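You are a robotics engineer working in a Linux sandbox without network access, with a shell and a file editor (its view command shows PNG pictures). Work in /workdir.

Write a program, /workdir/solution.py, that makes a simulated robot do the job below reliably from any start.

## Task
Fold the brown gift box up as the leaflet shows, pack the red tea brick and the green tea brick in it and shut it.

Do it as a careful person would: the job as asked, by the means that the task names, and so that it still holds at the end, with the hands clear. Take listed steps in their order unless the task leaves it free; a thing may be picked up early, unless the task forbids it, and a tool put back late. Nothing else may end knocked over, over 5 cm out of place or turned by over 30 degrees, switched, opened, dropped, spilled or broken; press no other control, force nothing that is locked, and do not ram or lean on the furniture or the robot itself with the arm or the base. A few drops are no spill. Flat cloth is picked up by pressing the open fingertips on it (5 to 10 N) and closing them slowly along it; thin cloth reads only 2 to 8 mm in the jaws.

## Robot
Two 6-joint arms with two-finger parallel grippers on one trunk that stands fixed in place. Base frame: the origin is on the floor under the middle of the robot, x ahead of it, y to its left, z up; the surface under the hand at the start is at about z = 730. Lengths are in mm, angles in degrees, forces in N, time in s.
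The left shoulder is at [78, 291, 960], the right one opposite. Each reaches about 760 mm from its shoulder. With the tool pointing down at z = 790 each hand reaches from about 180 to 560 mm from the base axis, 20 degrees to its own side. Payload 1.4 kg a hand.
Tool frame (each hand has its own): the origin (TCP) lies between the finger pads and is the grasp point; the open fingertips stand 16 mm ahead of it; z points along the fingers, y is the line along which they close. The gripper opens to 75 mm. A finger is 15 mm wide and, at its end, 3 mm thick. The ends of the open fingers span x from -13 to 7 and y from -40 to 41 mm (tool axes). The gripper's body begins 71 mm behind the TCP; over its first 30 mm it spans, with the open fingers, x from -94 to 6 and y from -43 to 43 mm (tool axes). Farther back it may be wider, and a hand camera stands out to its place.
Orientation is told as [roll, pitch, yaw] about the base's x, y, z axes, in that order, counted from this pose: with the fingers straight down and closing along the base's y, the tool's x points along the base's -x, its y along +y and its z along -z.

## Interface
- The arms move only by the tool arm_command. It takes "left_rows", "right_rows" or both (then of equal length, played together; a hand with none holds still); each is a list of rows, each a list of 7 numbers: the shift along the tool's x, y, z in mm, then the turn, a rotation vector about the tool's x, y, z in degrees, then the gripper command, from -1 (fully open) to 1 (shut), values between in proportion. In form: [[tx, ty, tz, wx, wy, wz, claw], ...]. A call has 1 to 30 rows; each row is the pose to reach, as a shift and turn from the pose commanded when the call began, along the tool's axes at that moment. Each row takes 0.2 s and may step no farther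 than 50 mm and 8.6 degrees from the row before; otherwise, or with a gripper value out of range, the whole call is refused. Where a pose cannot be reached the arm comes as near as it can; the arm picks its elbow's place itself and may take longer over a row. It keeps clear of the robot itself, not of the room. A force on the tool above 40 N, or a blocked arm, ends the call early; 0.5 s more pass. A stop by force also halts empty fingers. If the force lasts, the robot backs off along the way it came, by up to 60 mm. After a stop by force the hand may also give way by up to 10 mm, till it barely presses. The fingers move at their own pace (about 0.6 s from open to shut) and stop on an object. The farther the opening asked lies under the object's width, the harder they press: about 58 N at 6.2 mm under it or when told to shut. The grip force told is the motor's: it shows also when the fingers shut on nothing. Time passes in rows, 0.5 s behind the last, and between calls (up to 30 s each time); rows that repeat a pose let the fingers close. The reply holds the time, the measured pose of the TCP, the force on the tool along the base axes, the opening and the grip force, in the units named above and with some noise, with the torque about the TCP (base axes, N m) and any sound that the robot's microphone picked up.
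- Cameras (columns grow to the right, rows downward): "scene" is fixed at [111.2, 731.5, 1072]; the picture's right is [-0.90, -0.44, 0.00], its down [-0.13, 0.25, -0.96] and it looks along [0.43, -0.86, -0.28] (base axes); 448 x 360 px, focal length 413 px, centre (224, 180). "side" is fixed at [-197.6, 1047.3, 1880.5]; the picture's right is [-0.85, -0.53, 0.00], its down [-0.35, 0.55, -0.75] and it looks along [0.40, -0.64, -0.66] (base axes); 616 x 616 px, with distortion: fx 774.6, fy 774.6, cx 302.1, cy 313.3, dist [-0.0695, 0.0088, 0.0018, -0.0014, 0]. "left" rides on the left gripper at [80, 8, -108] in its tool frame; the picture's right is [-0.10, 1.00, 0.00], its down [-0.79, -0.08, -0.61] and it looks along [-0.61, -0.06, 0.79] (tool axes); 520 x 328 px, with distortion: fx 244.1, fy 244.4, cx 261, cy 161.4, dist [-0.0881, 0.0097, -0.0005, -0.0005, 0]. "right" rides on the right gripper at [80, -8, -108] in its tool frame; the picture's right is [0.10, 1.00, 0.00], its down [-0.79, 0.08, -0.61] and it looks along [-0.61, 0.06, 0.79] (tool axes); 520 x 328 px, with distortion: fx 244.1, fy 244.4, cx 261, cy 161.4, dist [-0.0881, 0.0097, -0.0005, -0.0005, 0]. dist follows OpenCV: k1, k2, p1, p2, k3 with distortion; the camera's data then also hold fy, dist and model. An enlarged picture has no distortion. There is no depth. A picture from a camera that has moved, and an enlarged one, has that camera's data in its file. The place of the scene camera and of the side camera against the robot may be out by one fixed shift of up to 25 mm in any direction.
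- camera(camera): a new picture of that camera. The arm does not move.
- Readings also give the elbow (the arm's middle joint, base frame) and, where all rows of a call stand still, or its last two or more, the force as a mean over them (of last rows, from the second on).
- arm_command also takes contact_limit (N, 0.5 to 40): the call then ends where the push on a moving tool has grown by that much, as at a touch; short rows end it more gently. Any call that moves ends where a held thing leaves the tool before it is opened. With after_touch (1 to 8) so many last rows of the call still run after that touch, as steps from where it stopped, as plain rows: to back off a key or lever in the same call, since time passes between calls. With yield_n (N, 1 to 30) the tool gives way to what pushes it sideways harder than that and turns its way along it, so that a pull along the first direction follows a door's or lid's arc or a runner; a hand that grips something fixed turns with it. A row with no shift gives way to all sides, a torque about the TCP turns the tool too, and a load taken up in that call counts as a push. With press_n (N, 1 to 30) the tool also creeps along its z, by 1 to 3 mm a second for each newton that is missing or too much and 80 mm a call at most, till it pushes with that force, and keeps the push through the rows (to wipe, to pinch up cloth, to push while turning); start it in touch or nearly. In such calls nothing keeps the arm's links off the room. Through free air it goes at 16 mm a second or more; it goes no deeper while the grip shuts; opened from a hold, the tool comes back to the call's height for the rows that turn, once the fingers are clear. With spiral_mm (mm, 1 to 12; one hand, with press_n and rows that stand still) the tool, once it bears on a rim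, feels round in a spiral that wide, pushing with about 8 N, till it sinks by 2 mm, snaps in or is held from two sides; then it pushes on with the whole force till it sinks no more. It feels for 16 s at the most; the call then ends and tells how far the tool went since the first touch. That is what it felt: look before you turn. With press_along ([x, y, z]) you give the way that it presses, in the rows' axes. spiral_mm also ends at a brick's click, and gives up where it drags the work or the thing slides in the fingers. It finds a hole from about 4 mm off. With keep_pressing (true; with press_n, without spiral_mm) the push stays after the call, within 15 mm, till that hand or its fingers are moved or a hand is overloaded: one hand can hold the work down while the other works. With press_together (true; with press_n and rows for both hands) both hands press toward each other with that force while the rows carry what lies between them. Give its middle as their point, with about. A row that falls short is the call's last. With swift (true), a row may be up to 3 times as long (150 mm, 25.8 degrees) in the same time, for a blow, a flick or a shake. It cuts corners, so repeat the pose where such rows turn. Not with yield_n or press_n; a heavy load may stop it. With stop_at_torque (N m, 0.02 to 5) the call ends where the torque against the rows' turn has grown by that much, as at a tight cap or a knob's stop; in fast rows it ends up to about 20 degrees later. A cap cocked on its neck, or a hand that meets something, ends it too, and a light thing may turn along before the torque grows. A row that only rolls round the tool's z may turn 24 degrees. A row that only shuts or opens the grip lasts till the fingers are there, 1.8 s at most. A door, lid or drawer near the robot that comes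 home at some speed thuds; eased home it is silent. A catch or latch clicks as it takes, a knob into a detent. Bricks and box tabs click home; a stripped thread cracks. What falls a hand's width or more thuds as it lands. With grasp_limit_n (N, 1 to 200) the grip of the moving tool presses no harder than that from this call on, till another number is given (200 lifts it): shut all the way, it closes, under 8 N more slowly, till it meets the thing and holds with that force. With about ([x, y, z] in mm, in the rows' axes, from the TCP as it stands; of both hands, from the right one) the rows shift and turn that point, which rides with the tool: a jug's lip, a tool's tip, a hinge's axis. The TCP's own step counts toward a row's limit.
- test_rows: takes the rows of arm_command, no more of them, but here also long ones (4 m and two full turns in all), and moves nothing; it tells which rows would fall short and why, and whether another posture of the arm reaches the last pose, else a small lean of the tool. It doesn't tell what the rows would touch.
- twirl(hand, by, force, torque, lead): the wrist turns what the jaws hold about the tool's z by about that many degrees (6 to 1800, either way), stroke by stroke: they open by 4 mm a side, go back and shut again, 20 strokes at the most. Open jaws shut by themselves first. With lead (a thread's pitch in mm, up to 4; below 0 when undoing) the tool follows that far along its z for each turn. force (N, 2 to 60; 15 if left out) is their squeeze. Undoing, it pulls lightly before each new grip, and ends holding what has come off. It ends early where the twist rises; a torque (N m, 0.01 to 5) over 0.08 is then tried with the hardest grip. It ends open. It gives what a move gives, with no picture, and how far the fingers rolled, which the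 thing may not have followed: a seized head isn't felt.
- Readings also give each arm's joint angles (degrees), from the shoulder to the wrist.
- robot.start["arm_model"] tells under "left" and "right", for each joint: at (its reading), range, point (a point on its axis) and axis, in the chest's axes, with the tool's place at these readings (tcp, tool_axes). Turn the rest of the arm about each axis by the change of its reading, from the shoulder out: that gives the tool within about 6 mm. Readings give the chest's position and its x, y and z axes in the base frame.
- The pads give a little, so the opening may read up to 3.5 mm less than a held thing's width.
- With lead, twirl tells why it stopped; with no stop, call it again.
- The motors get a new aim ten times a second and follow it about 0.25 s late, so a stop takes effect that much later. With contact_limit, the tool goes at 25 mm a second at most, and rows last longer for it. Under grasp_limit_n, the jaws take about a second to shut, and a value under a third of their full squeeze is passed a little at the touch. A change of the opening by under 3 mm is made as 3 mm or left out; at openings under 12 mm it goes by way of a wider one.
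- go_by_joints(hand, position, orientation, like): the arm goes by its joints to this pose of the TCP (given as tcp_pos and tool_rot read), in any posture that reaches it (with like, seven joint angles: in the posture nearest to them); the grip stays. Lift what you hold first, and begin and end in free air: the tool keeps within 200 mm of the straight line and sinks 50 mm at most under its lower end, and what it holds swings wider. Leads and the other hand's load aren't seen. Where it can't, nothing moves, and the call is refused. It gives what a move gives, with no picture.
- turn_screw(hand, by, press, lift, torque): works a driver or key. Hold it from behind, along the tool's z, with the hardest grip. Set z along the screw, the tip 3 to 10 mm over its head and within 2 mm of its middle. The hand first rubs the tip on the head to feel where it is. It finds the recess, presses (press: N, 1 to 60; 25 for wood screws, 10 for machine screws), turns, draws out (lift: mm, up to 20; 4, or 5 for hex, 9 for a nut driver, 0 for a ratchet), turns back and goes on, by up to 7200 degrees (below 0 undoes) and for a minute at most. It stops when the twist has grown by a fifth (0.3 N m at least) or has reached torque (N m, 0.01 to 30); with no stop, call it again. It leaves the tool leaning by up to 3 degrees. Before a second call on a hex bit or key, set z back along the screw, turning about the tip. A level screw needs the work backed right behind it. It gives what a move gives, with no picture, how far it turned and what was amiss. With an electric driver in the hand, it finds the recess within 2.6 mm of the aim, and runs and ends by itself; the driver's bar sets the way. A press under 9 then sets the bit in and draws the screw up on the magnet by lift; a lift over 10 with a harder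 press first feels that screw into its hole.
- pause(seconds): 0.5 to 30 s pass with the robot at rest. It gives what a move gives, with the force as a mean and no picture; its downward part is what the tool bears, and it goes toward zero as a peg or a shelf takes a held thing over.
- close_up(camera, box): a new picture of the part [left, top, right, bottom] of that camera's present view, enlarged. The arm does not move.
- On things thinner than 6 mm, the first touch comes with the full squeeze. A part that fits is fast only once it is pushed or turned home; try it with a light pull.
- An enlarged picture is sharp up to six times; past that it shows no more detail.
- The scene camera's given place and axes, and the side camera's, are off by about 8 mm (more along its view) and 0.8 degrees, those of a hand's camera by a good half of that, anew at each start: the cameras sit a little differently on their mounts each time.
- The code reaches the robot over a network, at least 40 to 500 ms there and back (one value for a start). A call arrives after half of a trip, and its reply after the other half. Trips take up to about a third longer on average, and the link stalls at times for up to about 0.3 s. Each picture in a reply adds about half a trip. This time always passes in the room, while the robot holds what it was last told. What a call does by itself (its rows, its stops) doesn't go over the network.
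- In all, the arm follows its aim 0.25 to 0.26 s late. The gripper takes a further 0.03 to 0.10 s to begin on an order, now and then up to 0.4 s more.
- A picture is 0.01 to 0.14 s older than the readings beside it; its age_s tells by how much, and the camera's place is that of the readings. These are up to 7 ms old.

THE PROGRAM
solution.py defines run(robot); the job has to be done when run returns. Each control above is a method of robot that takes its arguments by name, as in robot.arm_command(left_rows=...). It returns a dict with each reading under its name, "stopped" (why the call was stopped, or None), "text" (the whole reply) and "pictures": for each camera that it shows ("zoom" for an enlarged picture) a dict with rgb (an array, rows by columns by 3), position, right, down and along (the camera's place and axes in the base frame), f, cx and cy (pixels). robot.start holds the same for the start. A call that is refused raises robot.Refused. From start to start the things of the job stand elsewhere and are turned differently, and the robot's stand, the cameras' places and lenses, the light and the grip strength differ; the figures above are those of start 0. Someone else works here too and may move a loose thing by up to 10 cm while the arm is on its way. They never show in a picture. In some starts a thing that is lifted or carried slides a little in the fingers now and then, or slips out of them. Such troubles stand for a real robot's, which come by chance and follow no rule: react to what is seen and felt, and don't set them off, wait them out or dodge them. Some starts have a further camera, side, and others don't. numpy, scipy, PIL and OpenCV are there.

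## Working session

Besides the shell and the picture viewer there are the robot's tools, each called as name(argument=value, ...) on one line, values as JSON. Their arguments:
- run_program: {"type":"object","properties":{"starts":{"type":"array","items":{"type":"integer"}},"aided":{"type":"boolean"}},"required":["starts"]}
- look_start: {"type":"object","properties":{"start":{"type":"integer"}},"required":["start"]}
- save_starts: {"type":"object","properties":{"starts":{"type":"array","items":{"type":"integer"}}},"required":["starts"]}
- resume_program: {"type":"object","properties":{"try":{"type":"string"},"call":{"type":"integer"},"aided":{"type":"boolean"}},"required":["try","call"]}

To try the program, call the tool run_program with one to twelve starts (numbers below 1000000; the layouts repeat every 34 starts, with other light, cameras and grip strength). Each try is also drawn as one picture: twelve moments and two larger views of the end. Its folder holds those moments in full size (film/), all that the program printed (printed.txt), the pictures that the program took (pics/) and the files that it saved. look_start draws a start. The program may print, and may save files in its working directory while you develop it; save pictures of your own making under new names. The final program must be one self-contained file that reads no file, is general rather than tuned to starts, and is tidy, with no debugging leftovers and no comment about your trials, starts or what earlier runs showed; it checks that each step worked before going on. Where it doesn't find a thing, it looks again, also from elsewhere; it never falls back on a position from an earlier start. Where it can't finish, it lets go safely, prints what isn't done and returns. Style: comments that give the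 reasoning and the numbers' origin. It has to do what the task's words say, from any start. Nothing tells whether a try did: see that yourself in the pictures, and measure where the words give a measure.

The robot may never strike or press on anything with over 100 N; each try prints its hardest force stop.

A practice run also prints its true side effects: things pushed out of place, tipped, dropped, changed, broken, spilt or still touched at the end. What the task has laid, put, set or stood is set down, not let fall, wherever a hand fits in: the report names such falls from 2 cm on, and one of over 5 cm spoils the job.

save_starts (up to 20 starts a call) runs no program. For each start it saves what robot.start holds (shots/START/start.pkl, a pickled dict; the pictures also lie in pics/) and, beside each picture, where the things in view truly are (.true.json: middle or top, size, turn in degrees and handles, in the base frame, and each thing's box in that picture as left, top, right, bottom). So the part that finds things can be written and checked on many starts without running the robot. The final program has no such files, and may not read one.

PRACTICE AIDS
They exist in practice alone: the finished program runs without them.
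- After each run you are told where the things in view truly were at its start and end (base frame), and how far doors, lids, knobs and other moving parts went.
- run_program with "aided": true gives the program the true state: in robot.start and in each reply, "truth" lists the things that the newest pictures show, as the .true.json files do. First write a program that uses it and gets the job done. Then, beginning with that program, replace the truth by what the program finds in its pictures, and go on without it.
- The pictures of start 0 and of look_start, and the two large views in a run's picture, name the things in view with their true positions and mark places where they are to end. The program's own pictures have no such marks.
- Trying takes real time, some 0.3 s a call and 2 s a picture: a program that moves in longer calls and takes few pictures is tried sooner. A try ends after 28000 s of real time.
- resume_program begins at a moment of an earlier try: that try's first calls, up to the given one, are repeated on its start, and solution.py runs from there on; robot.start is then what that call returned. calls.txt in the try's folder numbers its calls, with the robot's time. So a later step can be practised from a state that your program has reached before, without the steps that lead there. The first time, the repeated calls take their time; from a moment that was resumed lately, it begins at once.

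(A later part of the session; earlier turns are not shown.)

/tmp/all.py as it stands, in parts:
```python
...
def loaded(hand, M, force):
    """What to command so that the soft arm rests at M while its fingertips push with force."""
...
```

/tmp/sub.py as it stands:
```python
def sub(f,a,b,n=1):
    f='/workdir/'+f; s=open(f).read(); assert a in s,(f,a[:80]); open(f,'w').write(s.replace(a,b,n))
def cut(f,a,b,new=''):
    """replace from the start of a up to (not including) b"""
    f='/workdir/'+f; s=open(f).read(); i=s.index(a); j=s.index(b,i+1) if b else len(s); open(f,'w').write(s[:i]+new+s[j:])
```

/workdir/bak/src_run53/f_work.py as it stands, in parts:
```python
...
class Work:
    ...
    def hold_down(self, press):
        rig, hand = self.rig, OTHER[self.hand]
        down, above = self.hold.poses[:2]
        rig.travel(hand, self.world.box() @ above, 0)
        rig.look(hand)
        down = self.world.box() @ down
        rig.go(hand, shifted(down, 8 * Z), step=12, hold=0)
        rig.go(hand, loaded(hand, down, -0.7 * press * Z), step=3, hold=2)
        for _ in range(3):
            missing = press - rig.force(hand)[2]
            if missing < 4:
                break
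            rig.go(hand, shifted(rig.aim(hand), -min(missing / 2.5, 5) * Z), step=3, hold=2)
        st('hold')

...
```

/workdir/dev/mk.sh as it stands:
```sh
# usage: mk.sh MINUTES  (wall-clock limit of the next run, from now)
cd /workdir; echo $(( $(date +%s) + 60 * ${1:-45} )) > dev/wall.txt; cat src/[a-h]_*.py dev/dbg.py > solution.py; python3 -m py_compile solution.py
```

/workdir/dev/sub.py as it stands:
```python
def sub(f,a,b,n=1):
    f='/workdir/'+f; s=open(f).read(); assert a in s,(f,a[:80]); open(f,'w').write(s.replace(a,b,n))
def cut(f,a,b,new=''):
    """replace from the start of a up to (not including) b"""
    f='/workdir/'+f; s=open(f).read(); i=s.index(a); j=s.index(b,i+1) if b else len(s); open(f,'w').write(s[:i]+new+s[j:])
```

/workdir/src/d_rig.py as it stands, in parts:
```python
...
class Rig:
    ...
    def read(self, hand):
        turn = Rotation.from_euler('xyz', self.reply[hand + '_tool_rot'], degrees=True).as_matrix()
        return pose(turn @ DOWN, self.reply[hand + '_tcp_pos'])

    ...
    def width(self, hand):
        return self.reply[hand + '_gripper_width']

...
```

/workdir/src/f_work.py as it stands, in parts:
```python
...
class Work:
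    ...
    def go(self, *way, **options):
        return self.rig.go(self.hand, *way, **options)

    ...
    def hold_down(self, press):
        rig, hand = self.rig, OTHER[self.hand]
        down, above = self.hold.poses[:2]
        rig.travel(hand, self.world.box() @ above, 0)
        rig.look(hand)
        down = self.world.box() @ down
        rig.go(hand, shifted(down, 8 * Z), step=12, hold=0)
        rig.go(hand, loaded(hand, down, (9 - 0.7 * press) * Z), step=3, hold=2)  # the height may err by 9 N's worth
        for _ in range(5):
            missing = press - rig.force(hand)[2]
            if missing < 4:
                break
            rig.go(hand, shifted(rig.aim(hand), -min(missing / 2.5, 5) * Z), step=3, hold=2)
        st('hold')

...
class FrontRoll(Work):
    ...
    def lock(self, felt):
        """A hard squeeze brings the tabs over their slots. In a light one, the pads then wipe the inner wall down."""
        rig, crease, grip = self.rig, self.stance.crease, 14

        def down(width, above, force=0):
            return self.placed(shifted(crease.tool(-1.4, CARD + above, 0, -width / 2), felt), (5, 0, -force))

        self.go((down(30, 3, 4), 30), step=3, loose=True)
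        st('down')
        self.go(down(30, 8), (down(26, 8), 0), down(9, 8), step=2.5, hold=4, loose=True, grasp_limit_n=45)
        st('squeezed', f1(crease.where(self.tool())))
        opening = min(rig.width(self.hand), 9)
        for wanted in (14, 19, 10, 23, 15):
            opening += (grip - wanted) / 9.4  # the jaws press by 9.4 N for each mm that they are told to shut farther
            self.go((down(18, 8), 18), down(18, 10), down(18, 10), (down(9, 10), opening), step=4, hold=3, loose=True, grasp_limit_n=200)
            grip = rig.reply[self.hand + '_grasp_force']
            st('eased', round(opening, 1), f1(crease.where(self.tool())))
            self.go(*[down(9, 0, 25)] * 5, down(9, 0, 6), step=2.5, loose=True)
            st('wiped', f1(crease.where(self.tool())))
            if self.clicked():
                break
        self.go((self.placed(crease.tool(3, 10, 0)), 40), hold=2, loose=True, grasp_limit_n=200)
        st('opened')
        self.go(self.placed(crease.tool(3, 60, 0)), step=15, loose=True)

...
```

```bash
cd /workdir; cut -c1-200 runs/056_start68/log.txt
```

```text
resumed /workdir/runs/055_start68/marks.pkl front wall
WORK tabs left 12
  look right c214 met0.88 box[430.1 168.3 -73.0] err[0.3 -6.7 -0.3 -1.5 0.0 -1.2] LBE=-4/1
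hold c220 t539 r:F[6 -4 18] w0.0 g44 B[430 177]-72 LS=81 LFE=80 FW=16 WT=51 IW=12 RS=82 RFE=81
  look left c222 met0.80 box[429.9 168.6 -73.5] err[0.6 -8.2 2.1 -0.5 2.8 0.4] LBE=-4/1
touch -7 [1.0 -0.7 0.0] [1.0 -0.8 -2.7] [-3 2 7]
stood c231 t558 l:F[-6 2 -2] w64.3 g3 r:F[5 -4 17] w0.0 g45 B[431 180]-72 LS=80 LFE=99 FW=92 WT=47 RS=80 RFE=99 12 [-0.2 27.7] [-0.0 -0.0 -2.7]
over c232 t561 l:F[-5 -1 2] w47.5 g1 r:F[5 -3 16] w0.0 g44 B[432 179]-72 LFE=103 RFE=104 [29.2 67.7] [-0.1 30.4]
ready c233 t562 l:F[-6 1 2] w37.7 g0 r:F[5 -3 17] w0.0 g44 B[433 179]-73 LFE=105 FW=93 WT=48 RFE=107 [29.0 55.9] [1.3 30.3]
turn147 c234 t568 l:F[-3 -0 2] w28.6 g5 r:F[5 -2 16] w0.0 g44 B[433 179]-73 LS=87 LFE=89 FW=87 WT=73 IW=76 RS=87 RFE=89 [29.0 7.7] [0.4 7.7]
down c235 t570 l:F[-3 -3 3] w29.3 g3 r:F[5 -2 15] w0.0 g44 B[433 179]-73 WT=74 IW=74
squeezed c236 t573 l:F[-2 2 0] w8.6 g41 r:F[4 -2 15] w0.0 g44 B[433 180]-73 LS=88 FW=90 WT=70 IW=110 RS=88 [5.8 6.2]
eased c237 t575 l:F[-1 0 0] w9.6 g6 r:F[4 -2 14] w0.0 g44 B[434 180]-73 IW=110 8.6 [5.6 7.3]
wiped c238 t580 l:F[-5 -0 12] w9.6 g8 r:F[5 -4 18] w0.0 g45 B[435 180]-73 WT=76 IW=104 [6.2 2.5]
eased c239 t583 l:F[-1 2 -0] w8.9 g32 r:F[4 -1 13] w0.0 g44 B[434 180]-73 7.3 [5.3 7.4]
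wiped c240 t587 l:F[-5 -1 16] w8.9 g32 r:F[5 -3 17] w0.0 g45 B[434 180]-73 WT=78 IW=103 [5.5 4.3]
  # 241 ['stopped in row 10 (left hand): the held thing left the tool; the commanded pose is now the measured one']
eased c242 t592 l:F[-2 -1 -0] w10.1 g14 r:F[5 -3 16] w0.0 g44 B[435 181]-72 FW=89 WT=77 IW=101 9.6 [5.0 9.5]
wiped c243 t596 l:F[-4 -2 10] w9.6 g5 r:F[5 -4 18] w0.0 g44 B[436 181]-72 WT=80 IW=101 [4.9 2.7]
  # 244 ['heard: click, click']
eased c244 t599 l:F[-2 2 0] w9.4 g8 r:F[4 -2 16] w0.0 g45 B[436 181]-72 8.6 [5.1 8.0]
wiped c245 t603 l:F[-5 -0 10] w9.6 g9 r:F[4 -3 17] w0.0 g44 B[436 181]-72 FW=90 [5.2 2.5]
opened c246 t605 l:F[0 1 -1] w40.6 g0 r:F[5 -2 17] w0.0 g45 B[436 181]-72 FW=89 IW=99
  look left c248 met0.89 box[430.0 168.9 -73.6] err[-2.3 -5.8 4.6 0.0 3.6 1.4] LFE=81/90 LBE=-3/1 RS=82/88 RFE=83/90
rolled c249 t610 l:F[0 1 -1] w40.6 g0 r:F[-2 3 0] w0.0 g45 B[430 175]-71
== mark tabs call 249 t610 wall197 cpu4 mb117
```

```bash
cd /workdir; python3 - <<'E'
exec(open('/workdir/dev/sub.py').read())
f='src/f_work.py'
sub(f,'''        rig.go(hand, loaded(hand, down, (9 - 0.7 * press) * Z), step=3, hold=2)  # the height may err by 9 N's worth
        for _ in range(5):''','''        rig.go(hand, loaded(hand, down, -0.7 * press * Z), step=3, hold=2)
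        for _ in range(3):''')
sub(f,'''opening += (grip - wanted) / 9.4  # the jaws press by 9.4 N for each mm that they are told to shut farther''','''opening += (grip - wanted) / 18  # on the doubled wall, the grip grows by 18 N for each mm asked''')
sub(f,"opening = min(rig.width(self.hand), 9)\n","opening = min(rig.width(self.hand), 9) - 0.2\n")
sub(f,"for wanted in (14, 19, 10, 23, 15):","for wanted in (14, 16, 10, 20, 12):")
E
printf 'none' > dev/stop.txt; bash dev/mk.sh 58
```

```text
(no output)
```

run_program(starts=[109,111,113,117,119,121,125,127,129,131,133,135], aided=true)

```text
start 109: the program ran to its end; ended at 1049 s after 445 calls; force stops 0; side effects: none; picture: runs/057_start109/film.png
truly, at the start (base frame, mm): brown gift box middle [398.0, 127.0, 731.0], turned -99.0 degrees; red tea brick middle [450.0, 337.0, 741.0], turned -52.0 degrees; brown gift box inside top [399.0, 126.0, 733.0], turned -99.0 degrees; green tea brick middle [375.0, -81.0, 741.0], turned -85.0 degrees; brown gift box left front ear middle [328.0, 240.0, 731.0], turned to -0.0 degrees (shut 90.0, open 0.0); brown gift box wall top middle [290.0, 144.0, 731.0], turned to -0.0 degrees (shut 90.0, open 0.0); brown gift box inner wall middle [268.0, 148.0, 731.0], turned to 0.0 degrees (shut 90.0, open 0.0); brown gift box front wall middle [312.0, 141.0, 731.0], turned to -0.0 degrees (shut 90.0, open 0.0); brown gift box left side middle [414.0, 226.0, 731.0], turned to 0.0 degrees (shut 90.0, open 0.0); brown gift box left back ear middle [498.0, 212.0, 731.0], turned to 0.0 degrees (shut 90.0, open 0.0); brown gift box right front ear middle [295.0, 41.0, 731.0], turned to -0.0 degrees (shut 90.0, open 0.0); brown gift box back wall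 middle [483.0, 113.0, 731.0], turned to -0.0 degrees (shut 90.0, open 0.0); brown gift box right side middle [381.0, 27.0, 731.0], turned to 0.0 degrees (shut 90.0, open 0.0); brown gift box left lid wing middle [580.0, 189.0, 731.0], turned to 0.0 degrees (shut 90.0, open 0.0); brown gift box right back ear middle [465.0, 13.0, 731.0], turned to 0.0 degrees (shut 90.0, open 0.0); brown gift box lid middle [563.0, 99.0, 731.0], turned to 0.0 degrees (shut 90.0, open 0.0)
truly, at the end (base frame, mm): brown gift box middle [449.0, 152.0, 731.0], turned -171.0 degrees; red tea brick middle [399.0, 434.0, 741.0], turned -71.0 degrees; brown gift box inside top [449.0, 150.0, 733.0], turned -171.0 degrees; green tea brick middle [400.0, -435.0, 741.0], turned -110.0 degrees; brown gift box wall top middle [435.0, 242.0, 766.0], turned to 36.6 degrees (shut 90.0, open 0.0); brown gift box right front ear middle [379.0, 209.0, 753.0], turned to 82.0 degrees (shut 90.0, open 0.0); brown gift box inner wall middle [438.0, 224.0, 777.0], turned to 68.7 degrees (shut 90.0, open 0.0); brown gift box front wall middle [437.0, 230.0, 747.0], turned to 52.4 degrees (shut 90.0, open 0.0); brown gift box left front ear middle [498.0, 227.0, 753.0], turned to 82.4 degrees (shut 90.0, open 0.0); brown gift box right side middle [366.0, 139.0, 751.0], turned to 83.6 degrees (shut 90.0, open 0.0); brown gift box left side middle [531.0, 165.0, 751.0], turned to 84.1 degrees (shut 90.0, open 0.0); brown gift box right back ear middle [380.0, 55.0, 751.0], turned to 0.6 degrees (shut 90.0, open 0.0); brown gift box back wall middle [462.0, 67.0, 732.0], turned to 0.0 degrees (shut 90.0, open 0.0); brown gift box lid flap middle [486.0, -89.0, 732.0], turned to 0.1 degrees (shut 90.0, open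 0.0)
truly, parts that move: brown gift box left front ear turns from 90 (shut) to 0 (open) degrees: -0 at the start, -14.6 to 139.2 on the way, 82.4 at the end; brown gift box wall top turns from 90 (shut) to 0 (open) degrees: -0 at the start, -0.1 to 85.1 on the way, 36.6 at the end; brown gift box inner wall turns from 90 (shut) to 0 (open) degrees: 0 at the start, -0.1 to 119.7 on the way, 68.7 at the end; brown gift box front wall turns from 90 (shut) to 0 (open) degrees: -0 at the start, -0.4 to 91.7 on the way, 52.4 at the end; brown gift box left side turns from 90 (shut) to 0 (open) degrees: 0 at the start, 0 to 141.2 on the way, 84.1 at the end; brown gift box left back ear turns from 90 (shut) to 0 (open) degrees: 0 at the start, -14.5 to 1.2 on the way, 0.7 at the end; brown gift box right front ear turns from 90 (shut) to 0 (open) degrees: -0 at the start, -13.3 to 139.3 on the way, 82 at the end; brown gift box back wall turns from 90 (shut) to 0 (open) degrees: -0 at the start, -2.1 to 1 on the way, 0 at the end
Stopped: tabs: the front wall does not lock. Not done: tabs, left back ear, right back ear, left lid wing, right lid wing, lid flap, back wall, red tea brick, green tea brick, lid

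start 111: the program ran to its end; ended at 1419 s after 580 calls; force stops 0; side effects: none; picture: runs/057_start111/film.png
truly, at the start (base frame, mm): brown gift box middle [392.0, -39.0, 731.0], turned -51.0 degrees; red tea brick middle [419.0, 216.0, 741.0], turned 90.0 degrees; brown gift box inside top [393.0, -38.0, 733.0], turned -51.0 degrees; green tea brick middle [427.0, -286.0, 741.0], turned 65.0 degrees; brown gift box right front ear middle [387.0, -172.0, 731.0], turned to -0.0 degrees (shut 90.0, open 0.0); brown gift box left lid wing middle [466.0, 139.0, 731.0], turned to 0.0 degrees (shut 90.0, open 0.0); brown gift box inner wall middle [289.0, -122.0, 731.0], turned to 0.0 degrees (shut 90.0, open 0.0)
truly, at the end (base frame, mm): brown gift box middle [356.0, 91.0, 731.0], turned -165.0 degrees; red tea brick middle [387.0, 100.0, 744.0], turned 14.0 degrees; brown gift box inside top [356.0, 89.0, 733.0], turned -165.0 degrees; green tea brick middle [326.0, 78.0, 744.0], turned 13.0 degrees; brown gift box wall top middle [340.0, 152.0, 771.0], turned to 82.4 degrees (shut 90.0, open 0.0); brown gift box front wall middle [339.0, 155.0, 751.0], turned to 89.3 degrees (shut 90.0, open 0.0); brown gift box left front ear middle [395.0, 166.0, 751.0], turned to 89.5 degrees (shut 90.0, open 0.0); brown gift box inner wall middle [341.0, 148.0, 752.0], turned to 96.4 degrees (shut 90.0, open 0.0); brown gift box lid flap middle [342.0, 144.0, 756.0], turned to 86.2 degrees (shut 90.0, open 0.0); brown gift box right front ear middle [284.0, 138.0, 751.0], turned to 89.5 degrees (shut 90.0, open 0.0); brown gift box lid middle [358.0, 84.0, 771.0], turned to 92.9 degrees (shut 90.0, open 0.0); brown gift box left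 side middle [435.0, 111.0, 751.0], turned to 90.3 degrees (shut 90.0, open 0.0); brown gift box left lid wing middle [430.0, 105.0, 757.0], turned to 95.2 degrees (shut 90.0, open 0.0); brown gift box right side middle [277.0, 70.0, 751.0], turned to 88.9 degrees (shut 90.0, open 0.0); brown gift box right lid wing middle [284.0, 67.0, 757.0], turned to 95.7 degrees (shut 90.0, open 0.0); brown gift box left back ear middle [429.0, 44.0, 751.0], turned to 89.3 degrees (shut 90.0, open 0.0)
truly, parts that move: brown gift box right front ear turns from 90 (shut) to 0 (open) degrees: -0 at the start, -18.2 to 139.9 on the way, 89.5 at the end; brown gift box left lid wing turns from 90 (shut) to 0 (open) degrees: 0 at the start, 0 to 159.9 on the way, 95.2 at the end; brown gift box inner wall turns from 90 (shut) to 0 (open) degrees: 0 at the start, -0.1 to 111.7 on the way, 96.4 at the end; brown gift box left back ear turns from 90 (shut) to 0 (open) degrees: 0 at the start, -14.1 to 147 on the way, 89.3 at the end; brown gift box left side turns from 90 (shut) to 0 (open) degrees: 0 at the start, 0 to 141 on the way, 90.3 at the end; brown gift box left front ear turns from 90 (shut) to 0 (open) degrees: -0 at the start, -14.2 to 139.8 on the way, 89.5 at the end; brown gift box back wall turns from 90 (shut) to 0 (open) degrees: -0 at the start, -2.5 to 90.7 on the way, 86.7 at the end; brown gift box lid turns from 90 (shut) to 0 (open) degrees: 0 at the start, -0.3 to 92.9 on the way, 92.9 at the end

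start 113: the program ran to its end; ended at 1302 s after 554 calls; force stops 2, the hardest at 46 N; side effects: none; picture: runs/057_start113/film.png
truly, at the start (base frame, mm): brown gift box middle [438.0, -47.0, 731.0], turned -92.0 degrees; red tea brick middle [449.0, 165.0, 741.0], turned 106.0 degrees; brown gift box inside top [440.0, -47.0, 733.0], turned -92.0 degrees; green tea brick middle [418.0, -260.0, 741.0], turned -83.0 degrees; brown gift box right front ear middle [347.0, -146.0, 731.0], turned to -0.0 degrees (shut 90.0, open 0.0); brown gift box right side middle [435.0, -149.0, 731.0], turned to 0.0 degrees (shut 90.0, open 0.0); brown gift box wall top middle [329.0, -44.0, 731.0], turned to -0.0 degrees (shut 90.0, open 0.0); brown gift box front wall middle [352.0, -45.0, 731.0], turned to -0.0 degrees (shut 90.0, open 0.0); brown gift box inner wall middle [306.0, -43.0, 731.0], turned to 0.0 degrees (shut 90.0, open 0.0); brown gift box right back ear middle [520.0, -151.0, 731.0], turned to 0.0 degrees (shut 90.0, open 0.0); brown gift box back wall middle [524.0, -50.0, 731.0], turned to -0.0 degrees (shut 90.0, open 0.0); brown gift box left front ear middle [354.0, 56.0, 731.0], turned to -0.0 degrees (shut 90.0, open 0.0); brown gift box right lid wing middle [605.0, -144.0, 731.0], turned to 0.0 degrees (shut 90.0, open 0.0); brown gift box left side middle [441.0, 54.0, 731.0], turned to 0.0 degrees (shut 90.0, open 0.0); brown gift box lid middle [605.0, -53.0, 731.0], turned to 0.0 degrees (shut 90.0, open 0.0); brown gift box left back ear middle [526.0, 51.0, 731.0], turned to 0.0 degrees (shut 90.0, open 0.0)
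truly, at the end (base frame, mm): brown gift box middle [359.0, -66.0, 731.0], turned -163.0 degrees; red tea brick middle [390.0, -58.0, 744.0], turned 16.0 degrees; brown gift box inside top [360.0, -67.0, 733.0], turned -163.0 degrees; green tea brick middle [326.0, -75.0, 744.0], turned -163.0 degrees; brown gift box right back ear middle [322.0, -144.0, 751.0], turned to 89.3 degrees (shut 90.0, open 0.0); brown gift box back wall middle [380.0, -130.0, 751.0], turned to 86.9 degrees (shut 90.0, open 0.0); brown gift box right lid wing middle [289.0, -93.0, 755.0], turned to 98.6 degrees (shut 90.0, open 0.0); brown gift box right side middle [281.0, -90.0, 751.0], turned to 89.2 degrees (shut 90.0, open 0.0); brown gift box left back ear middle [435.0, -109.0, 751.0], turned to 89.4 degrees (shut 90.0, open 0.0); brown gift box lid middle [361.0, -73.0, 769.0], turned to 94.4 degrees (shut 90.0, open 0.0); brown gift box left lid wing middle [432.0, -48.0, 755.0], turned to 98.1 degrees (shut 90.0, open 0.0); brown gift box right front ear middle [285.0, -23.0, 751.0], turned to 89.5 degrees (shut 90.0, open 0.0); brown gift box left side middle [437.0, -41.0, 751.0], turned to 89.2 degrees (shut 90.0, open 0.0); brown gift box lid flap middle [343.0, -13.0, 753.0], turned to 85.0 degrees (shut 90.0, open 0.0); brown gift box wall top middle [340.0, -5.0, 771.0], turned to 88.1 degrees (shut 90.0, open 0.0); brown gift box inner wall middle [341.0, -9.0, 752.0], turned to 90.9 degrees (shut 90.0, open 0.0)
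truly, parts that move: brown gift box right front ear turns from 90 (shut) to 0 (open) degrees: -0 at the start, -13.3 to 139.8 on the way, 89.5 at the end; brown gift box right side turns from 90 (shut) to 0 (open) degrees: 0 at the start, 0 to 140.5 on the way, 89.2 at the end; brown gift box wall top turns from 90 (shut) to 0 (open) degrees: -0 at the start, -0 to 96.9 on the way, 88.1 at the end; brown gift box front wall turns from 90 (shut) to 0 (open) degrees: -0 at the start, -0.2 to 91.6 on the way, 89.2 at the end; brown gift box inner wall turns from 90 (shut) to 0 (open) degrees: 0 at the start, 0 to 110 on the way, 90.9 at the end; brown gift box right back ear turns from 90 (shut) to 0 (open) degrees: 0 at the start, -13.2 to 146.9 on the way, 89.3 at the end; brown gift box back wall turns from 90 (shut) to 0 (open) degrees: -0 at the start, -2.8 to 90.7 on the way, 86.9 at the end; brown gift box left front ear turns from 90 (shut) to 0 (open) degrees: -0 at the start, -20.3 to 139.2 on the way, 89.5 at the end

start 117: the program ran to its end; ended at 1311 s after 547 calls; force stops 0; side effects: none; picture: runs/057_start117/film.png
truly, at the start (base frame, mm): brown gift box middle [494.0, 40.0, 731.0], turned -69.0 degrees; red tea brick middle [506.0, 301.0, 741.0], turned -108.0 degrees; brown gift box inside top [495.0, 40.0, 733.0], turned -69.0 degrees; green tea brick middle [558.0, -124.0, 741.0], turned 39.0 degrees
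truly, at the end (base frame, mm): brown gift box middle [412.0, 6.0, 731.0], turned 17.0 degrees; red tea brick middle [385.0, 1.0, 744.0], turned -163.0 degrees; brown gift box inside top [412.0, 8.0, 733.0], turned 17.0 degrees; green tea brick middle [441.0, 22.0, 744.0], turned 19.0 degrees; brown gift box back wall middle [392.0, 71.0, 751.0], turned to 86.9 degrees (shut 90.0, open 0.0); brown gift box left front ear middle [376.0, -72.0, 751.0], turned to 89.5 degrees (shut 90.0, open 0.0); brown gift box right back ear middle [450.0, 84.0, 751.0], turned to 89.4 degrees (shut 90.0, open 0.0); brown gift box left back ear middle [337.0, 49.0, 751.0], turned to 89.2 degrees (shut 90.0, open 0.0); brown gift box wall top middle [431.0, -55.0, 771.0], turned to 84.4 degrees (shut 90.0, open 0.0); brown gift box front wall middle [432.0, -58.0, 751.0], turned to 89.2 degrees (shut 90.0, open 0.0); brown gift box inner wall middle [430.0, -51.0, 752.0], turned to 94.5 degrees (shut 90.0, open 0.0); brown gift box lid flap middle [429.0, -47.0, 753.0], turned to 85.2 degrees (shut 90.0, open 0.0); brown gift box left side middle [334.0, -18.0, 751.0], turned to 89.2 degrees (shut 90.0, open 0.0); brown gift box lid middle [410.0, 13.0, 769.0], turned to 94.2 degrees (shut 90.0, open 0.0); brown gift box left lid wing middle [339.0, -12.0, 755.0], turned to 98.5 degrees (shut 90.0, open 0.0)
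truly, parts that move: brown gift box left front ear turns from 90 (shut) to 0 (open) degrees: -0 at the start, -11.6 to 139.2 on the way, 89.5 at the end; brown gift box left side turns from 90 (shut) to 0 (open) degrees: 0 at the start, 0 to 139.8 on the way, 89.2 at the end; brown gift box inner wall turns from 90 (shut) to 0 (open) degrees: 0 at the start, -0.1 to 111.1 on the way, 94.5 at the end; brown gift box wall top turns from 90 (shut) to 0 (open) degrees: -0 at the start, -0.1 to 98.6 on the way, 84.4 at the end; brown gift box front wall turns from 90 (shut) to 0 (open) degrees: -0 at the start, -0.6 to 92.6 on the way, 89.2 at the end; brown gift box left back ear turns from 90 (shut) to 0 (open) degrees: 0 at the start, -11.6 to 146.4 on the way, 89.2 at the end; brown gift box back wall turns from 90 (shut) to 0 (open) degrees: -0 at the start, -1.7 to 90.7 on the way, 86.9 at the end; brown gift box right front ear turns from 90 (shut) to 0 (open) degrees: -0 at the start, -12.3 to 139.1 on the way, 89.5 at the end

start 119: the program ran to its end; ended at 1345 s after 563 calls; force stops 0; side effects: none; picture: runs/057_start119/film.png
truly, at the start (base frame, mm): brown gift box middle [390.0, -24.0, 731.0], turned -76.0 degrees; red tea brick middle [465.0, 178.0, 741.0], turned 133.0 degrees; brown gift box inside top [391.0, -24.0, 733.0], turned -76.0 degrees; green tea brick middle [443.0, -235.0, 741.0], turned 166.0 degrees; brown gift box right front ear middle [329.0, -143.0, 731.0], turned to -0.0 degrees (shut 90.0, open 0.0); brown gift box right side middle [414.0, -122.0, 731.0], turned to 0.0 degrees (shut 90.0, open 0.0); brown gift box front wall middle [306.0, -45.0, 731.0], turned to -0.0 degrees (shut 90.0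, open 0.0); brown gift box wall top middle [284.0, -50.0, 731.0], turned to -0.0 degrees (shut 90.0, open 0.0); brown gift box inner wall middle [262.0, -55.0, 731.0], turned to 0.0 degrees (shut 90.0, open 0.0); brown gift box right back ear middle [497.0, -102.0, 731.0], turned to 0.0 degrees (shut 90.0, open 0.0); brown gift box back wall middle [473.0, -4.0, 731.0], turned to -0.0 degrees (shut 90.0, open 0.0); brown gift box left front ear middle [281.0, 53.0, 731.0], turned to -0.0 degrees (shut 90.0, open 0.0); brown gift box right lid wing middle [576.0, -72.0, 731.0], turned to 0.0 degrees (shut 90.0, open 0.0); brown gift box left side middle [366.0, 74.0, 731.0], turned to 0.0 degrees (shut 90.0, open 0.0); brown gift box lid middle [552.0, 16.0, 731.0], turned to 0.0 degrees (shut 90.0, open 0.0); brown gift box left back ear middle [449.0, 94.0, 731.0], turned to 0.0 degrees (shut 90.0, open 0.0)
truly, at the end (base frame, mm): brown gift box middle [363.0, 80.0, 731.0], turned -17.0 degrees; red tea brick middle [333.0, 90.0, 744.0], turned 163.0 degrees; brown gift box inside top [364.0, 82.0, 733.0], turned -17.0 degrees; green tea brick middle [390.0, 73.0, 744.0], turned 164.0 degrees; brown gift box left back ear middle [325.0, 158.0, 751.0], turned to 89.5 degrees (shut 90.0, open 0.0); brown gift box back wall middle [383.0, 145.0, 751.0], turned to 87.0 degrees (shut 90.0, open 0.0); brown gift box left lid wing middle [293.0, 107.0, 754.0], turned to 98.3 degrees (shut 90.0, open 0.0); brown gift box left side middle [285.0, 104.0, 751.0], turned to 89.5 degrees (shut 90.0, open 0.0); brown gift box right back ear middle [438.0, 124.0, 751.0], turned to 89.5 degrees (shut 90.0, open 0.0); brown gift box lid middle [365.0, 87.0, 768.0], turned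 to 95.4 degrees (shut 90.0, open 0.0); brown gift box right lid wing middle [436.0, 63.0, 754.0], turned to 97.7 degrees (shut 90.0, open 0.0); brown gift box left front ear middle [290.0, 36.0, 751.0], turned to 89.5 degrees (shut 90.0, open 0.0); brown gift box right side middle [441.0, 56.0, 751.0], turned to 89.5 degrees (shut 90.0, open 0.0); brown gift box lid flap middle [347.0, 27.0, 750.0], turned to 83.6 degrees (shut 90.0, open 0.0); brown gift box wall top middle [345.0, 19.0, 771.0], turned to 81.2 degrees (shut 90.0, open 0.0); brown gift box inner wall middle [346.0, 23.0, 752.0], turned to 98.0 degrees (shut 90.0, open 0.0)
truly, parts that move: brown gift box right front ear turns from 90 (shut) to 0 (open) degrees: -0 at the start, -14.9 to 139.3 on the way, 89.5 at the end; brown gift box right side turns from 90 (shut) to 0 (open) degrees: 0 at the start, 0 to 141.3 on the way, 89.5 at the end; brown gift box front wall turns from 90 (shut) to 0 (open) degrees: -0 at the start, -0.3 to 91.6 on the way, 89.3 at the end; brown gift box wall top turns from 90 (shut) to 0 (open) degrees: -0 at the start, -0 to 99.3 on the way, 81.2 at the end; brown gift box inner wall turns from 90 (shut) to 0 (open) degrees: 0 at the start, 0 to 110.1 on the way, 98 at the end; brown gift box right back ear turns from 90 (shut) to 0 (open) degrees: 0 at the start, -14.9 to 146.2 on the way, 89.5 at the end; brown gift box back wall turns from 90 (shut) to 0 (open) degrees: -0 at the start, -1.5 to 90.7 on the way, 87 at the end; brown gift box left front ear turns from 90 (shut) to 0 (open) degrees: -0 at the start, -19.1 to 140.2 on the way, 89.5 at the end

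start 121: the program ran to its end; ended at 1264 s after 537 calls; force stops 0; side effects: none; picture: runs/057_start121/film.png
truly, at the start (base frame, mm): brown gift box middle [450.0, 32.0, 731.0], turned 134.0 degrees; red tea brick middle [419.0, 252.0, 741.0], turned 98.0 degrees; brown gift box inside top [449.0, 31.0, 733.0], turned 134.0 degrees; green tea brick middle [325.0, -233.0, 741.0], turned -111.0 degrees; brown gift box right side middle [381.0, 105.0, 731.0], turned to 0.0 degrees (shut 90.0, open 0.0); brown gift box right back ear middle [319.0, 46.0, 731.0], turned to 0.0 degrees (shut 90.0, open 0.0); brown gift box right front ear middle [444.0, 165.0, 731.0], turned to -0.0 degrees (shut 90.0, open 0.0); brown gift box right lid wing middle [264.0, -19.0, 731.0], turned to 0.0 degrees (shut 90.0, open 0.0); brown gift box back wall middle [388.0, -28.0, 731.0], turned to -0.0 degrees (shut 90.0, open 0.0); brown gift box lid flap middle [274.0, -136.0, 731.0], turned to 0.0 degrees (shut 90.0, open 0.0); brown gift box lid middle [329.0, -84.0, 731.0], turned to 0.0 degrees (shut 90.0, open 0.0); brown gift box front wall middle [513.0, 91.0, 731.0], turned to -0.0 degrees (shut 90.0, open 0.0); brown gift box wall top middle [529.0, 107.0, 731.0], turned to -0.0 degrees (shut 90.0, open 0.0); brown gift box left lid wing middle [390.0, -151.0, 731.0], turned to 0.0 degrees (shut 90.0, open 0.0); brown gift box inner wall middle [546.0, 123.0, 731.0], turned to 0.0 degrees (shut 90.0, open 0.0); brown gift box left back ear middle [458.0, -100.0, 731.0], turned to 0.0 degrees (shut 90.0, open 0.0)
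truly, at the end (base frame, mm): brown gift box middle [365.0, 82.0, 731.0], turned -16.0 degrees; red tea brick middle [333.0, 91.0, 744.0], turned 164.0 degrees; brown gift box inside top [365.0, 84.0, 733.0], turned -16.0 degrees; green tea brick middle [396.0, 73.0, 744.0], turned -15.0 degrees; brown gift box left back ear middle [325.0, 160.0, 751.0], turned to 89.2 degrees (shut 90.0, open 0.0); brown gift box back wall middle [383.0, 147.0, 751.0], turned to 86.9 degrees (shut 90.0, open 0.0); brown gift box left lid wing middle [293.0, 108.0, 755.0], turned to 95.5 degrees (shut 90.0, open 0.0); brown gift box left side middle [286.0, 105.0, 751.0], turned to 89.2 degrees (shut 90.0, open 0.0); brown gift box right back ear middle [439.0, 127.0, 751.0], turned to 89.4 degrees (shut 90.0, open 0.0); brown gift box lid middle [367.0, 89.0, 770.0], turned to 93.9 degrees (shut 90.0, open 0.0); brown gift box left front ear middle [292.0, 37.0, 751.0], turned to 89.5 degrees (shut 90.0, open 0.0); brown gift box right lid wing middle [438.0, 66.0, 755.0], turned to 98.5 degrees (shut 90.0, open 0.0); brown gift box right side middle [443.0, 60.0, 751.0], turned to 89.1 degrees (shut 90.0, open 0.0); brown gift box lid flap middle [350.0, 29.0, 754.0], turned to 85.3 degrees (shut 90.0, open 0.0); brown gift box wall top middle [347.0, 21.0, 771.0], turned to 80.5 degrees (shut 90.0, open 0.0); brown gift box inner wall middle [348.0, 25.0, 752.0], turned to 98.4 degrees (shut 90.0, open 0.0)
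truly, parts that move: brown gift box right side turns from 90 (shut) to 0 (open) degrees: 0 at the start, 0 to 142.1 on the way, 89.1 at the end; brown gift box right back ear turns from 90 (shut) to 0 (open) degrees: 0 at the start, -17.7 to 146.6 on the way, 89.4 at the end; brown gift box right front ear turns from 90 (shut) to 0 (open) degrees: -0 at the start, -17.7 to 139.3 on the way, 89.5 at the end; brown gift box right lid wing turns from 90 (shut) to 0 (open) degrees: 0 at the start, 0 to 167.4 on the way, 98.5 at the end; brown gift box back wall turns from 90 (shut) to 0 (open) degrees: -0 at the start, -4.5 to 90.7 on the way, 86.9 at the end; brown gift box lid flap turns from 90 (shut) to 0 (open) degrees: 0 at the start, 0 to 106 on the way, 85.3 at the end; brown gift box lid turns from 90 (shut) to 0 (open) degrees: 0 at the start, -0.4 to 93.9 on the way, 93.9 at the end; brown gift box front wall turns from 90 (shut) to 0 (open) degrees: -0 at the start, -0.5 to 91.6 on the way, 89.3 at the end

start 125: the program ran to its end; ended at 1283 s after 542 calls; force stops 1, the hardest at 40 N; side effects: none; picture: runs/057_start125/film.png
truly, at the start (base frame, mm): brown gift box middle [339.0, 137.0, 731.0], turned -109.0 degrees; red tea brick middle [414.0, 337.0, 741.0], turned -46.0 degrees; brown gift box inside top [340.0, 136.0, 733.0], turned -109.0 degrees; green tea brick middle [414.0, -75.0, 741.0], turned 113.0 degrees; brown gift box left front ear middle [289.0, 261.0, 731.0], turned to -0.0 degrees (shut 90.0, open 0.0); brown gift box left side middle [372.0, 233.0, 731.0], turned to 0.0 degrees (shut 90.0, open 0.0); brown gift box front wall middle [257.0, 165.0, 731.0], turned to -0.0 degrees (shut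 90.0, open 0.0); brown gift box wall top middle [236.0, 172.0, 731.0], turned to -0.0 degrees (shut 90.0, open 0.0); brown gift box inner wall middle [214.0, 180.0, 731.0], turned to 0.0 degrees (shut 90.0, open 0.0); brown gift box left back ear middle [452.0, 205.0, 731.0], turned to 0.0 degrees (shut 90.0, open 0.0); brown gift box back wall middle [420.0, 109.0, 731.0], turned to -0.0 degrees (shut 90.0, open 0.0); brown gift box right front ear middle [223.0, 70.0, 731.0], turned to -0.0 degrees (shut 90.0, open 0.0); brown gift box right side middle [306.0, 41.0, 731.0], turned to 0.0 degrees (shut 90.0, open 0.0); brown gift box left lid wing middle [529.0, 168.0, 731.0], turned to 0.0 degrees (shut 90.0, open 0.0); brown gift box right back ear middle [387.0, 14.0, 731.0], turned to 0.0 degrees (shut 90.0, open 0.0); brown gift box lid middle [497.0, 83.0, 731.0], turned to 0.0 degrees (shut 90.0, open 0.0)
truly, at the end (base frame, mm): brown gift box middle [359.0, 83.0, 731.0], turned -17.0 degrees; red tea brick middle [328.0, 91.0, 744.0], turned -17.0 degrees; brown gift box inside top [360.0, 84.0, 733.0], turned -17.0 degrees; green tea brick middle [389.0, 76.0, 744.0], turned 164.0 degrees; brown gift box left back ear middle [320.0, 160.0, 751.0], turned to 89.6 degrees (shut 90.0, open 0.0); brown gift box back wall middle [379.0, 147.0, 751.0], turned to 87.0 degrees (shut 90.0, open 0.0); brown gift box left lid wing middle [289.0, 109.0, 753.0], turned to 96.4 degrees (shut 90.0, open 0.0); brown gift box left side middle [281.0, 106.0, 751.0], turned to 89.5 degrees (shut 90.0, open 0.0); brown gift box right back ear middle [434.0, 126.0, 751.0], turned to 89.6 degrees (shut 90.0, open 0.0); brown gift box lid middle [361.0, 89.0, 768.0], turned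 to 95.4 degrees (shut 90.0, open 0.0); brown gift box right lid wing middle [433.0, 66.0, 754.0], turned to 97.9 degrees (shut 90.0, open 0.0); brown gift box left front ear middle [286.0, 38.0, 751.0], turned to 89.5 degrees (shut 90.0, open 0.0); brown gift box right side middle [438.0, 59.0, 751.0], turned to 89.5 degrees (shut 90.0, open 0.0); brown gift box lid flap middle [343.0, 29.0, 750.0], turned to 82.4 degrees (shut 90.0, open 0.0); brown gift box wall top middle [341.0, 22.0, 771.0], turned to 81.2 degrees (shut 90.0, open 0.0); brown gift box inner wall middle [342.0, 25.0, 752.0], turned to 98.9 degrees (shut 90.0, open 0.0)
truly, parts that move: brown gift box left front ear turns from 90 (shut) to 0 (open) degrees: -0 at the start, -19.7 to 139.5 on the way, 89.5 at the end; brown gift box left side turns from 90 (shut) to 0 (open) degrees: 0 at the start, 0 to 142.8 on the way, 89.5 at the end; brown gift box front wall turns from 90 (shut) to 0 (open) degrees: -0 at the start, -0.4 to 92.1 on the way, 89.4 at the end; brown gift box wall top turns from 90 (shut) to 0 (open) degrees: -0 at the start, -0 to 95.5 on the way, 81.2 at the end; brown gift box inner wall turns from 90 (shut) to 0 (open) degrees: 0 at the start, -0.1 to 112.1 on the way, 98.9 at the end; brown gift box left back ear turns from 90 (shut) to 0 (open) degrees: 0 at the start, -19.7 to 146.8 on the way, 89.6 at the end; brown gift box back wall turns from 90 (shut) to 0 (open) degrees: -0 at the start, -4 to 90.7 on the way, 87 at the end; brown gift box right front ear turns from 90 (shut) to 0 (open) degrees: -0 at the start, -12.3 to 138.1 on the way, 89.5 at the end

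start 127: the program ran to its end; ended at 1340 s after 539 calls; force stops 0; side effects: none; picture: runs/057_start127/film.png
truly, at the start (base frame, mm): brown gift box middle [396.0, 117.0, 731.0], turned -103.0 degrees; red tea brick middle [474.0, 287.0, 741.0], turned -127.0 degrees; brown gift box inside top [398.0, 116.0, 733.0], turned -103.0 degrees; green tea brick middle [390.0, -181.0, 741.0], turned -152.0 degrees; brown gift box right side middle [374.0, 18.0, 731.0], turned to 0.0 degrees (shut 90.0, open 0.0); brown gift box right front ear middle [288.0, 38.0, 731.0], turned to -0.0 degrees (shut 90.0, open 0.0); brown gift box right back ear middle [457.0, -1.0, 731.0], turned to 0.0 degrees (shut 90.0, open 0.0); brown gift box left front ear middle [333.0, 235.0, 731.0], turned to -0.0 degrees (shut 90.0, open 0.0); brown gift box front wall middle [312.0, 136.0, 731.0], turned to -0.0 degrees (shut 90.0, open 0.0); brown gift box wall top middle [290.0, 141.0, 731.0], turned to -0.0 degrees (shut 90.0, open 0.0); brown gift box inner wall middle [268.0, 146.0, 731.0], turned to 0.0 degrees (shut 90.0, open 0.0); brown gift box left side middle [419.0, 215.0, 731.0], turned to 0.0 degrees (shut 90.0, open 0.0); brown gift box right lid wing middle [541.0, -10.0, 731.0], turned to 0.0 degrees (shut 90.0, open 0.0); brown gift box back wall middle [480.0, 98.0, 731.0], turned to -0.0 degrees (shut 90.0, open 0.0); brown gift box left back ear middle [502.0, 196.0, 731.0], turned to 0.0 degrees (shut 90.0, open 0.0); brown gift box lid middle [559.0, 80.0, 731.0], turned to 0.0 degrees (shut 90.0, open 0.0)
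truly, at the end (base frame, mm): brown gift box middle [352.0, 39.0, 731.0], turned -15.0 degrees; red tea brick middle [323.0, 45.0, 744.0], turned -15.0 degrees; brown gift box inside top [353.0, 41.0, 733.0], turned -15.0 degrees; green tea brick middle [380.0, 29.0, 744.0], turned -15.0 degrees; brown gift box left back ear middle [311.0, 115.0, 751.0], turned to 89.2 degrees (shut 90.0, open 0.0); brown gift box back wall middle [369.0, 104.0, 751.0], turned to 86.8 degrees (shut 90.0, open 0.0); brown gift box left lid wing middle [280.0, 63.0, 756.0], turned to 96.3 degrees (shut 90.0, open 0.0); brown gift box left side middle [273.0, 60.0, 751.0], turned to 89.4 degrees (shut 90.0, open 0.0); brown gift box right back ear middle [426.0, 85.0, 751.0], turned to 89.5 degrees (shut 90.0, open 0.0); brown gift box lid middle [354.0, 46.0, 770.0], turned to 93.2 degrees (shut 90.0, open 0.0); brown gift box wall top middle [336.0, -23.0, 771.0], turned to 79.9 degrees (shut 90.0, open 0.0); brown gift box right front ear middle [392.0, -37.0, 751.0], turned to 89.5 degrees (shut 90.0, open 0.0); brown gift box front wall middle [335.0, -26.0, 751.0], turned to 89.3 degrees (shut 90.0, open 0.0); brown gift box inner wall middle [337.0, -19.0, 752.0], turned to 98.9 degrees (shut 90.0, open 0.0); brown gift box lid flap middle [338.0, -14.0, 755.0], turned to 86.0 degrees (shut 90.0, open 0.0); brown gift box right lid wing middle [426.0, 24.0, 756.0], turned to 95.5 degrees (shut 90.0, open 0.0)
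truly, parts that move: brown gift box right side turns from 90 (shut) to 0 (open) degrees: 0 at the start, 0 to 140.1 on the way, 89 at the end; brown gift box right front ear turns from 90 (shut) to 0 (open) degrees: -0 at the start, -12.2 to 139.2 on the way, 89.5 at the end; brown gift box right back ear turns from 90 (shut) to 0 (open) degrees: 0 at the start, -12.2 to 146.1 on the way, 89.5 at the end; brown gift box left front ear turns from 90 (shut) to 0 (open) degrees: -0 at the start, -13.1 to 139.1 on the way, 89.5 at the end; brown gift box front wall turns from 90 (shut) to 0 (open) degrees: -0 at the start, -0.2 to 92.3 on the way, 89.3 at the end; brown gift box wall top turns from 90 (shut) to 0 (open) degrees: -0 at the start, -0 to 96.1 on the way, 79.9 at the end; brown gift box inner wall turns from 90 (shut) to 0 (open) degrees: 0 at the start, 0 to 111.8 on the way, 98.9 at the end; brown gift box left side turns from 90 (shut) to 0 (open) degrees: 0 at the start, 0 to 140.5 on the way, 89.4 at the end

start 129: the program ran to its end; ended at 1651 s after 712 calls; force stops 2, the hardest at 45 N; side effects: none; picture: runs/057_start129/film.png
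truly, at the start (base frame, mm): brown gift box middle [445.0, -12.0, 731.0], turned -115.0 degrees; red tea brick middle [524.0, 198.0, 741.0], turned -80.0 degrees; brown gift box inside top [446.0, -13.0, 733.0], turned -115.0 degrees; green tea brick middle [517.0, -232.0, 741.0], turned -178.0 degrees; brown gift box left front ear middle [408.0, 117.0, 731.0], turned to -0.0 degrees (shut 90.0, open 0.0); brown gift box inner wall middle [325.0, 44.0, 731.0], turned to 0.0 degrees (shut 90.0, open 0.0); brown gift box wall top middle [346.0, 34.0, 731.0], turned to -0.0 degrees (shut 90.0, open 0.0); brown gift box front wall middle [366.0, 25.0, 731.0], turned to -0.0 degrees (shut 90.0, open 0.0); brown gift box left side middle [488.0, 80.0, 731.0], turned to 0.0 degrees (shut 90.0, open 0.0); brown gift box right front ear middle [323.0, -66.0, 731.0], turned to -0.0 degrees (shut 90.0, open 0.0); brown gift box left back ear middle [565.0, 43.0, 731.0], turned to 0.0 degrees (shut 90.0, open 0.0); brown gift box back wall middle [523.0, -49.0, 731.0], turned to -0.0 degrees (shut 90.0, open 0.0); brown gift box right side middle [402.0, -104.0, 731.0], turned to 0.0 degrees (shut 90.0, open 0.0); brown gift box left lid wing middle [637.0, -2.0, 731.0], turned to 0.0 degrees (shut 90.0, open 0.0); brown gift box right back ear middle [479.0, -140.0, 731.0], turned to 0.0 degrees (shut 90.0, open 0.0); brown gift box lid middle [596.0, -83.0, 731.0], turned to 0.0 degrees (shut 90.0, open 0.0)
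truly, at the end (base frame, mm): brown gift box middle [365.0, -36.0, 731.0], turned 178.0 degrees; red tea brick middle [393.0, -22.0, 744.0], turned 178.0 degrees; brown gift box inside top [365.0, -37.0, 733.0], turned 178.0 degrees; green tea brick middle [326.0, -27.0, 744.0], turned -178.0 degrees; brown gift box lid flap middle [359.0, -205.0, 854.0], turned to 57.0 degrees (shut 90.0, open 0.0); brown gift box lid middle [360.0, -176.0, 790.0], turned to 43.1 degrees (shut 90.0, open 0.0); brown gift box right lid wing middle [286.0, -163.0, 800.0], turned to 98.7 degrees (shut 90.0, open 0.0); brown gift box left lid wing middle [440.0, -168.0, 800.0], turned to 80.3 degrees (shut 90.0, open 0.0); brown gift box back wall middle [362.0, -121.0, 735.0], turned to 11.7 degrees (shut 90.0, open 0.0); brown gift box right back ear middle [303.0, -98.0, 751.0], turned to 86.1 degrees (shut 90.0, open 0.0); brown gift box left back ear middle [422.0, -102.0, 751.0], turned to 86.4 degrees (shut 90.0, open 0.0); brown gift box right front ear middle [309.0, 30.0, 752.0], turned to 89.5 degrees (shut 90.0, open 0.0); brown gift box right side middle [283.0, -33.0, 751.0], turned to 88.4 degrees (shut 90.0, open 0.0); brown gift box wall top middle [367.0, 28.0, 771.0], turned to 80.3 degrees (shut 90.0, open 0.0); brown gift box front wall middle [367.0, 31.0, 751.0], turned to 89.3 degrees (shut 90.0, open 0.0); brown gift box inner wall middle [367.0, 24.0, 752.0], turned to 98.5 degrees (shut 90.0, open 0.0)
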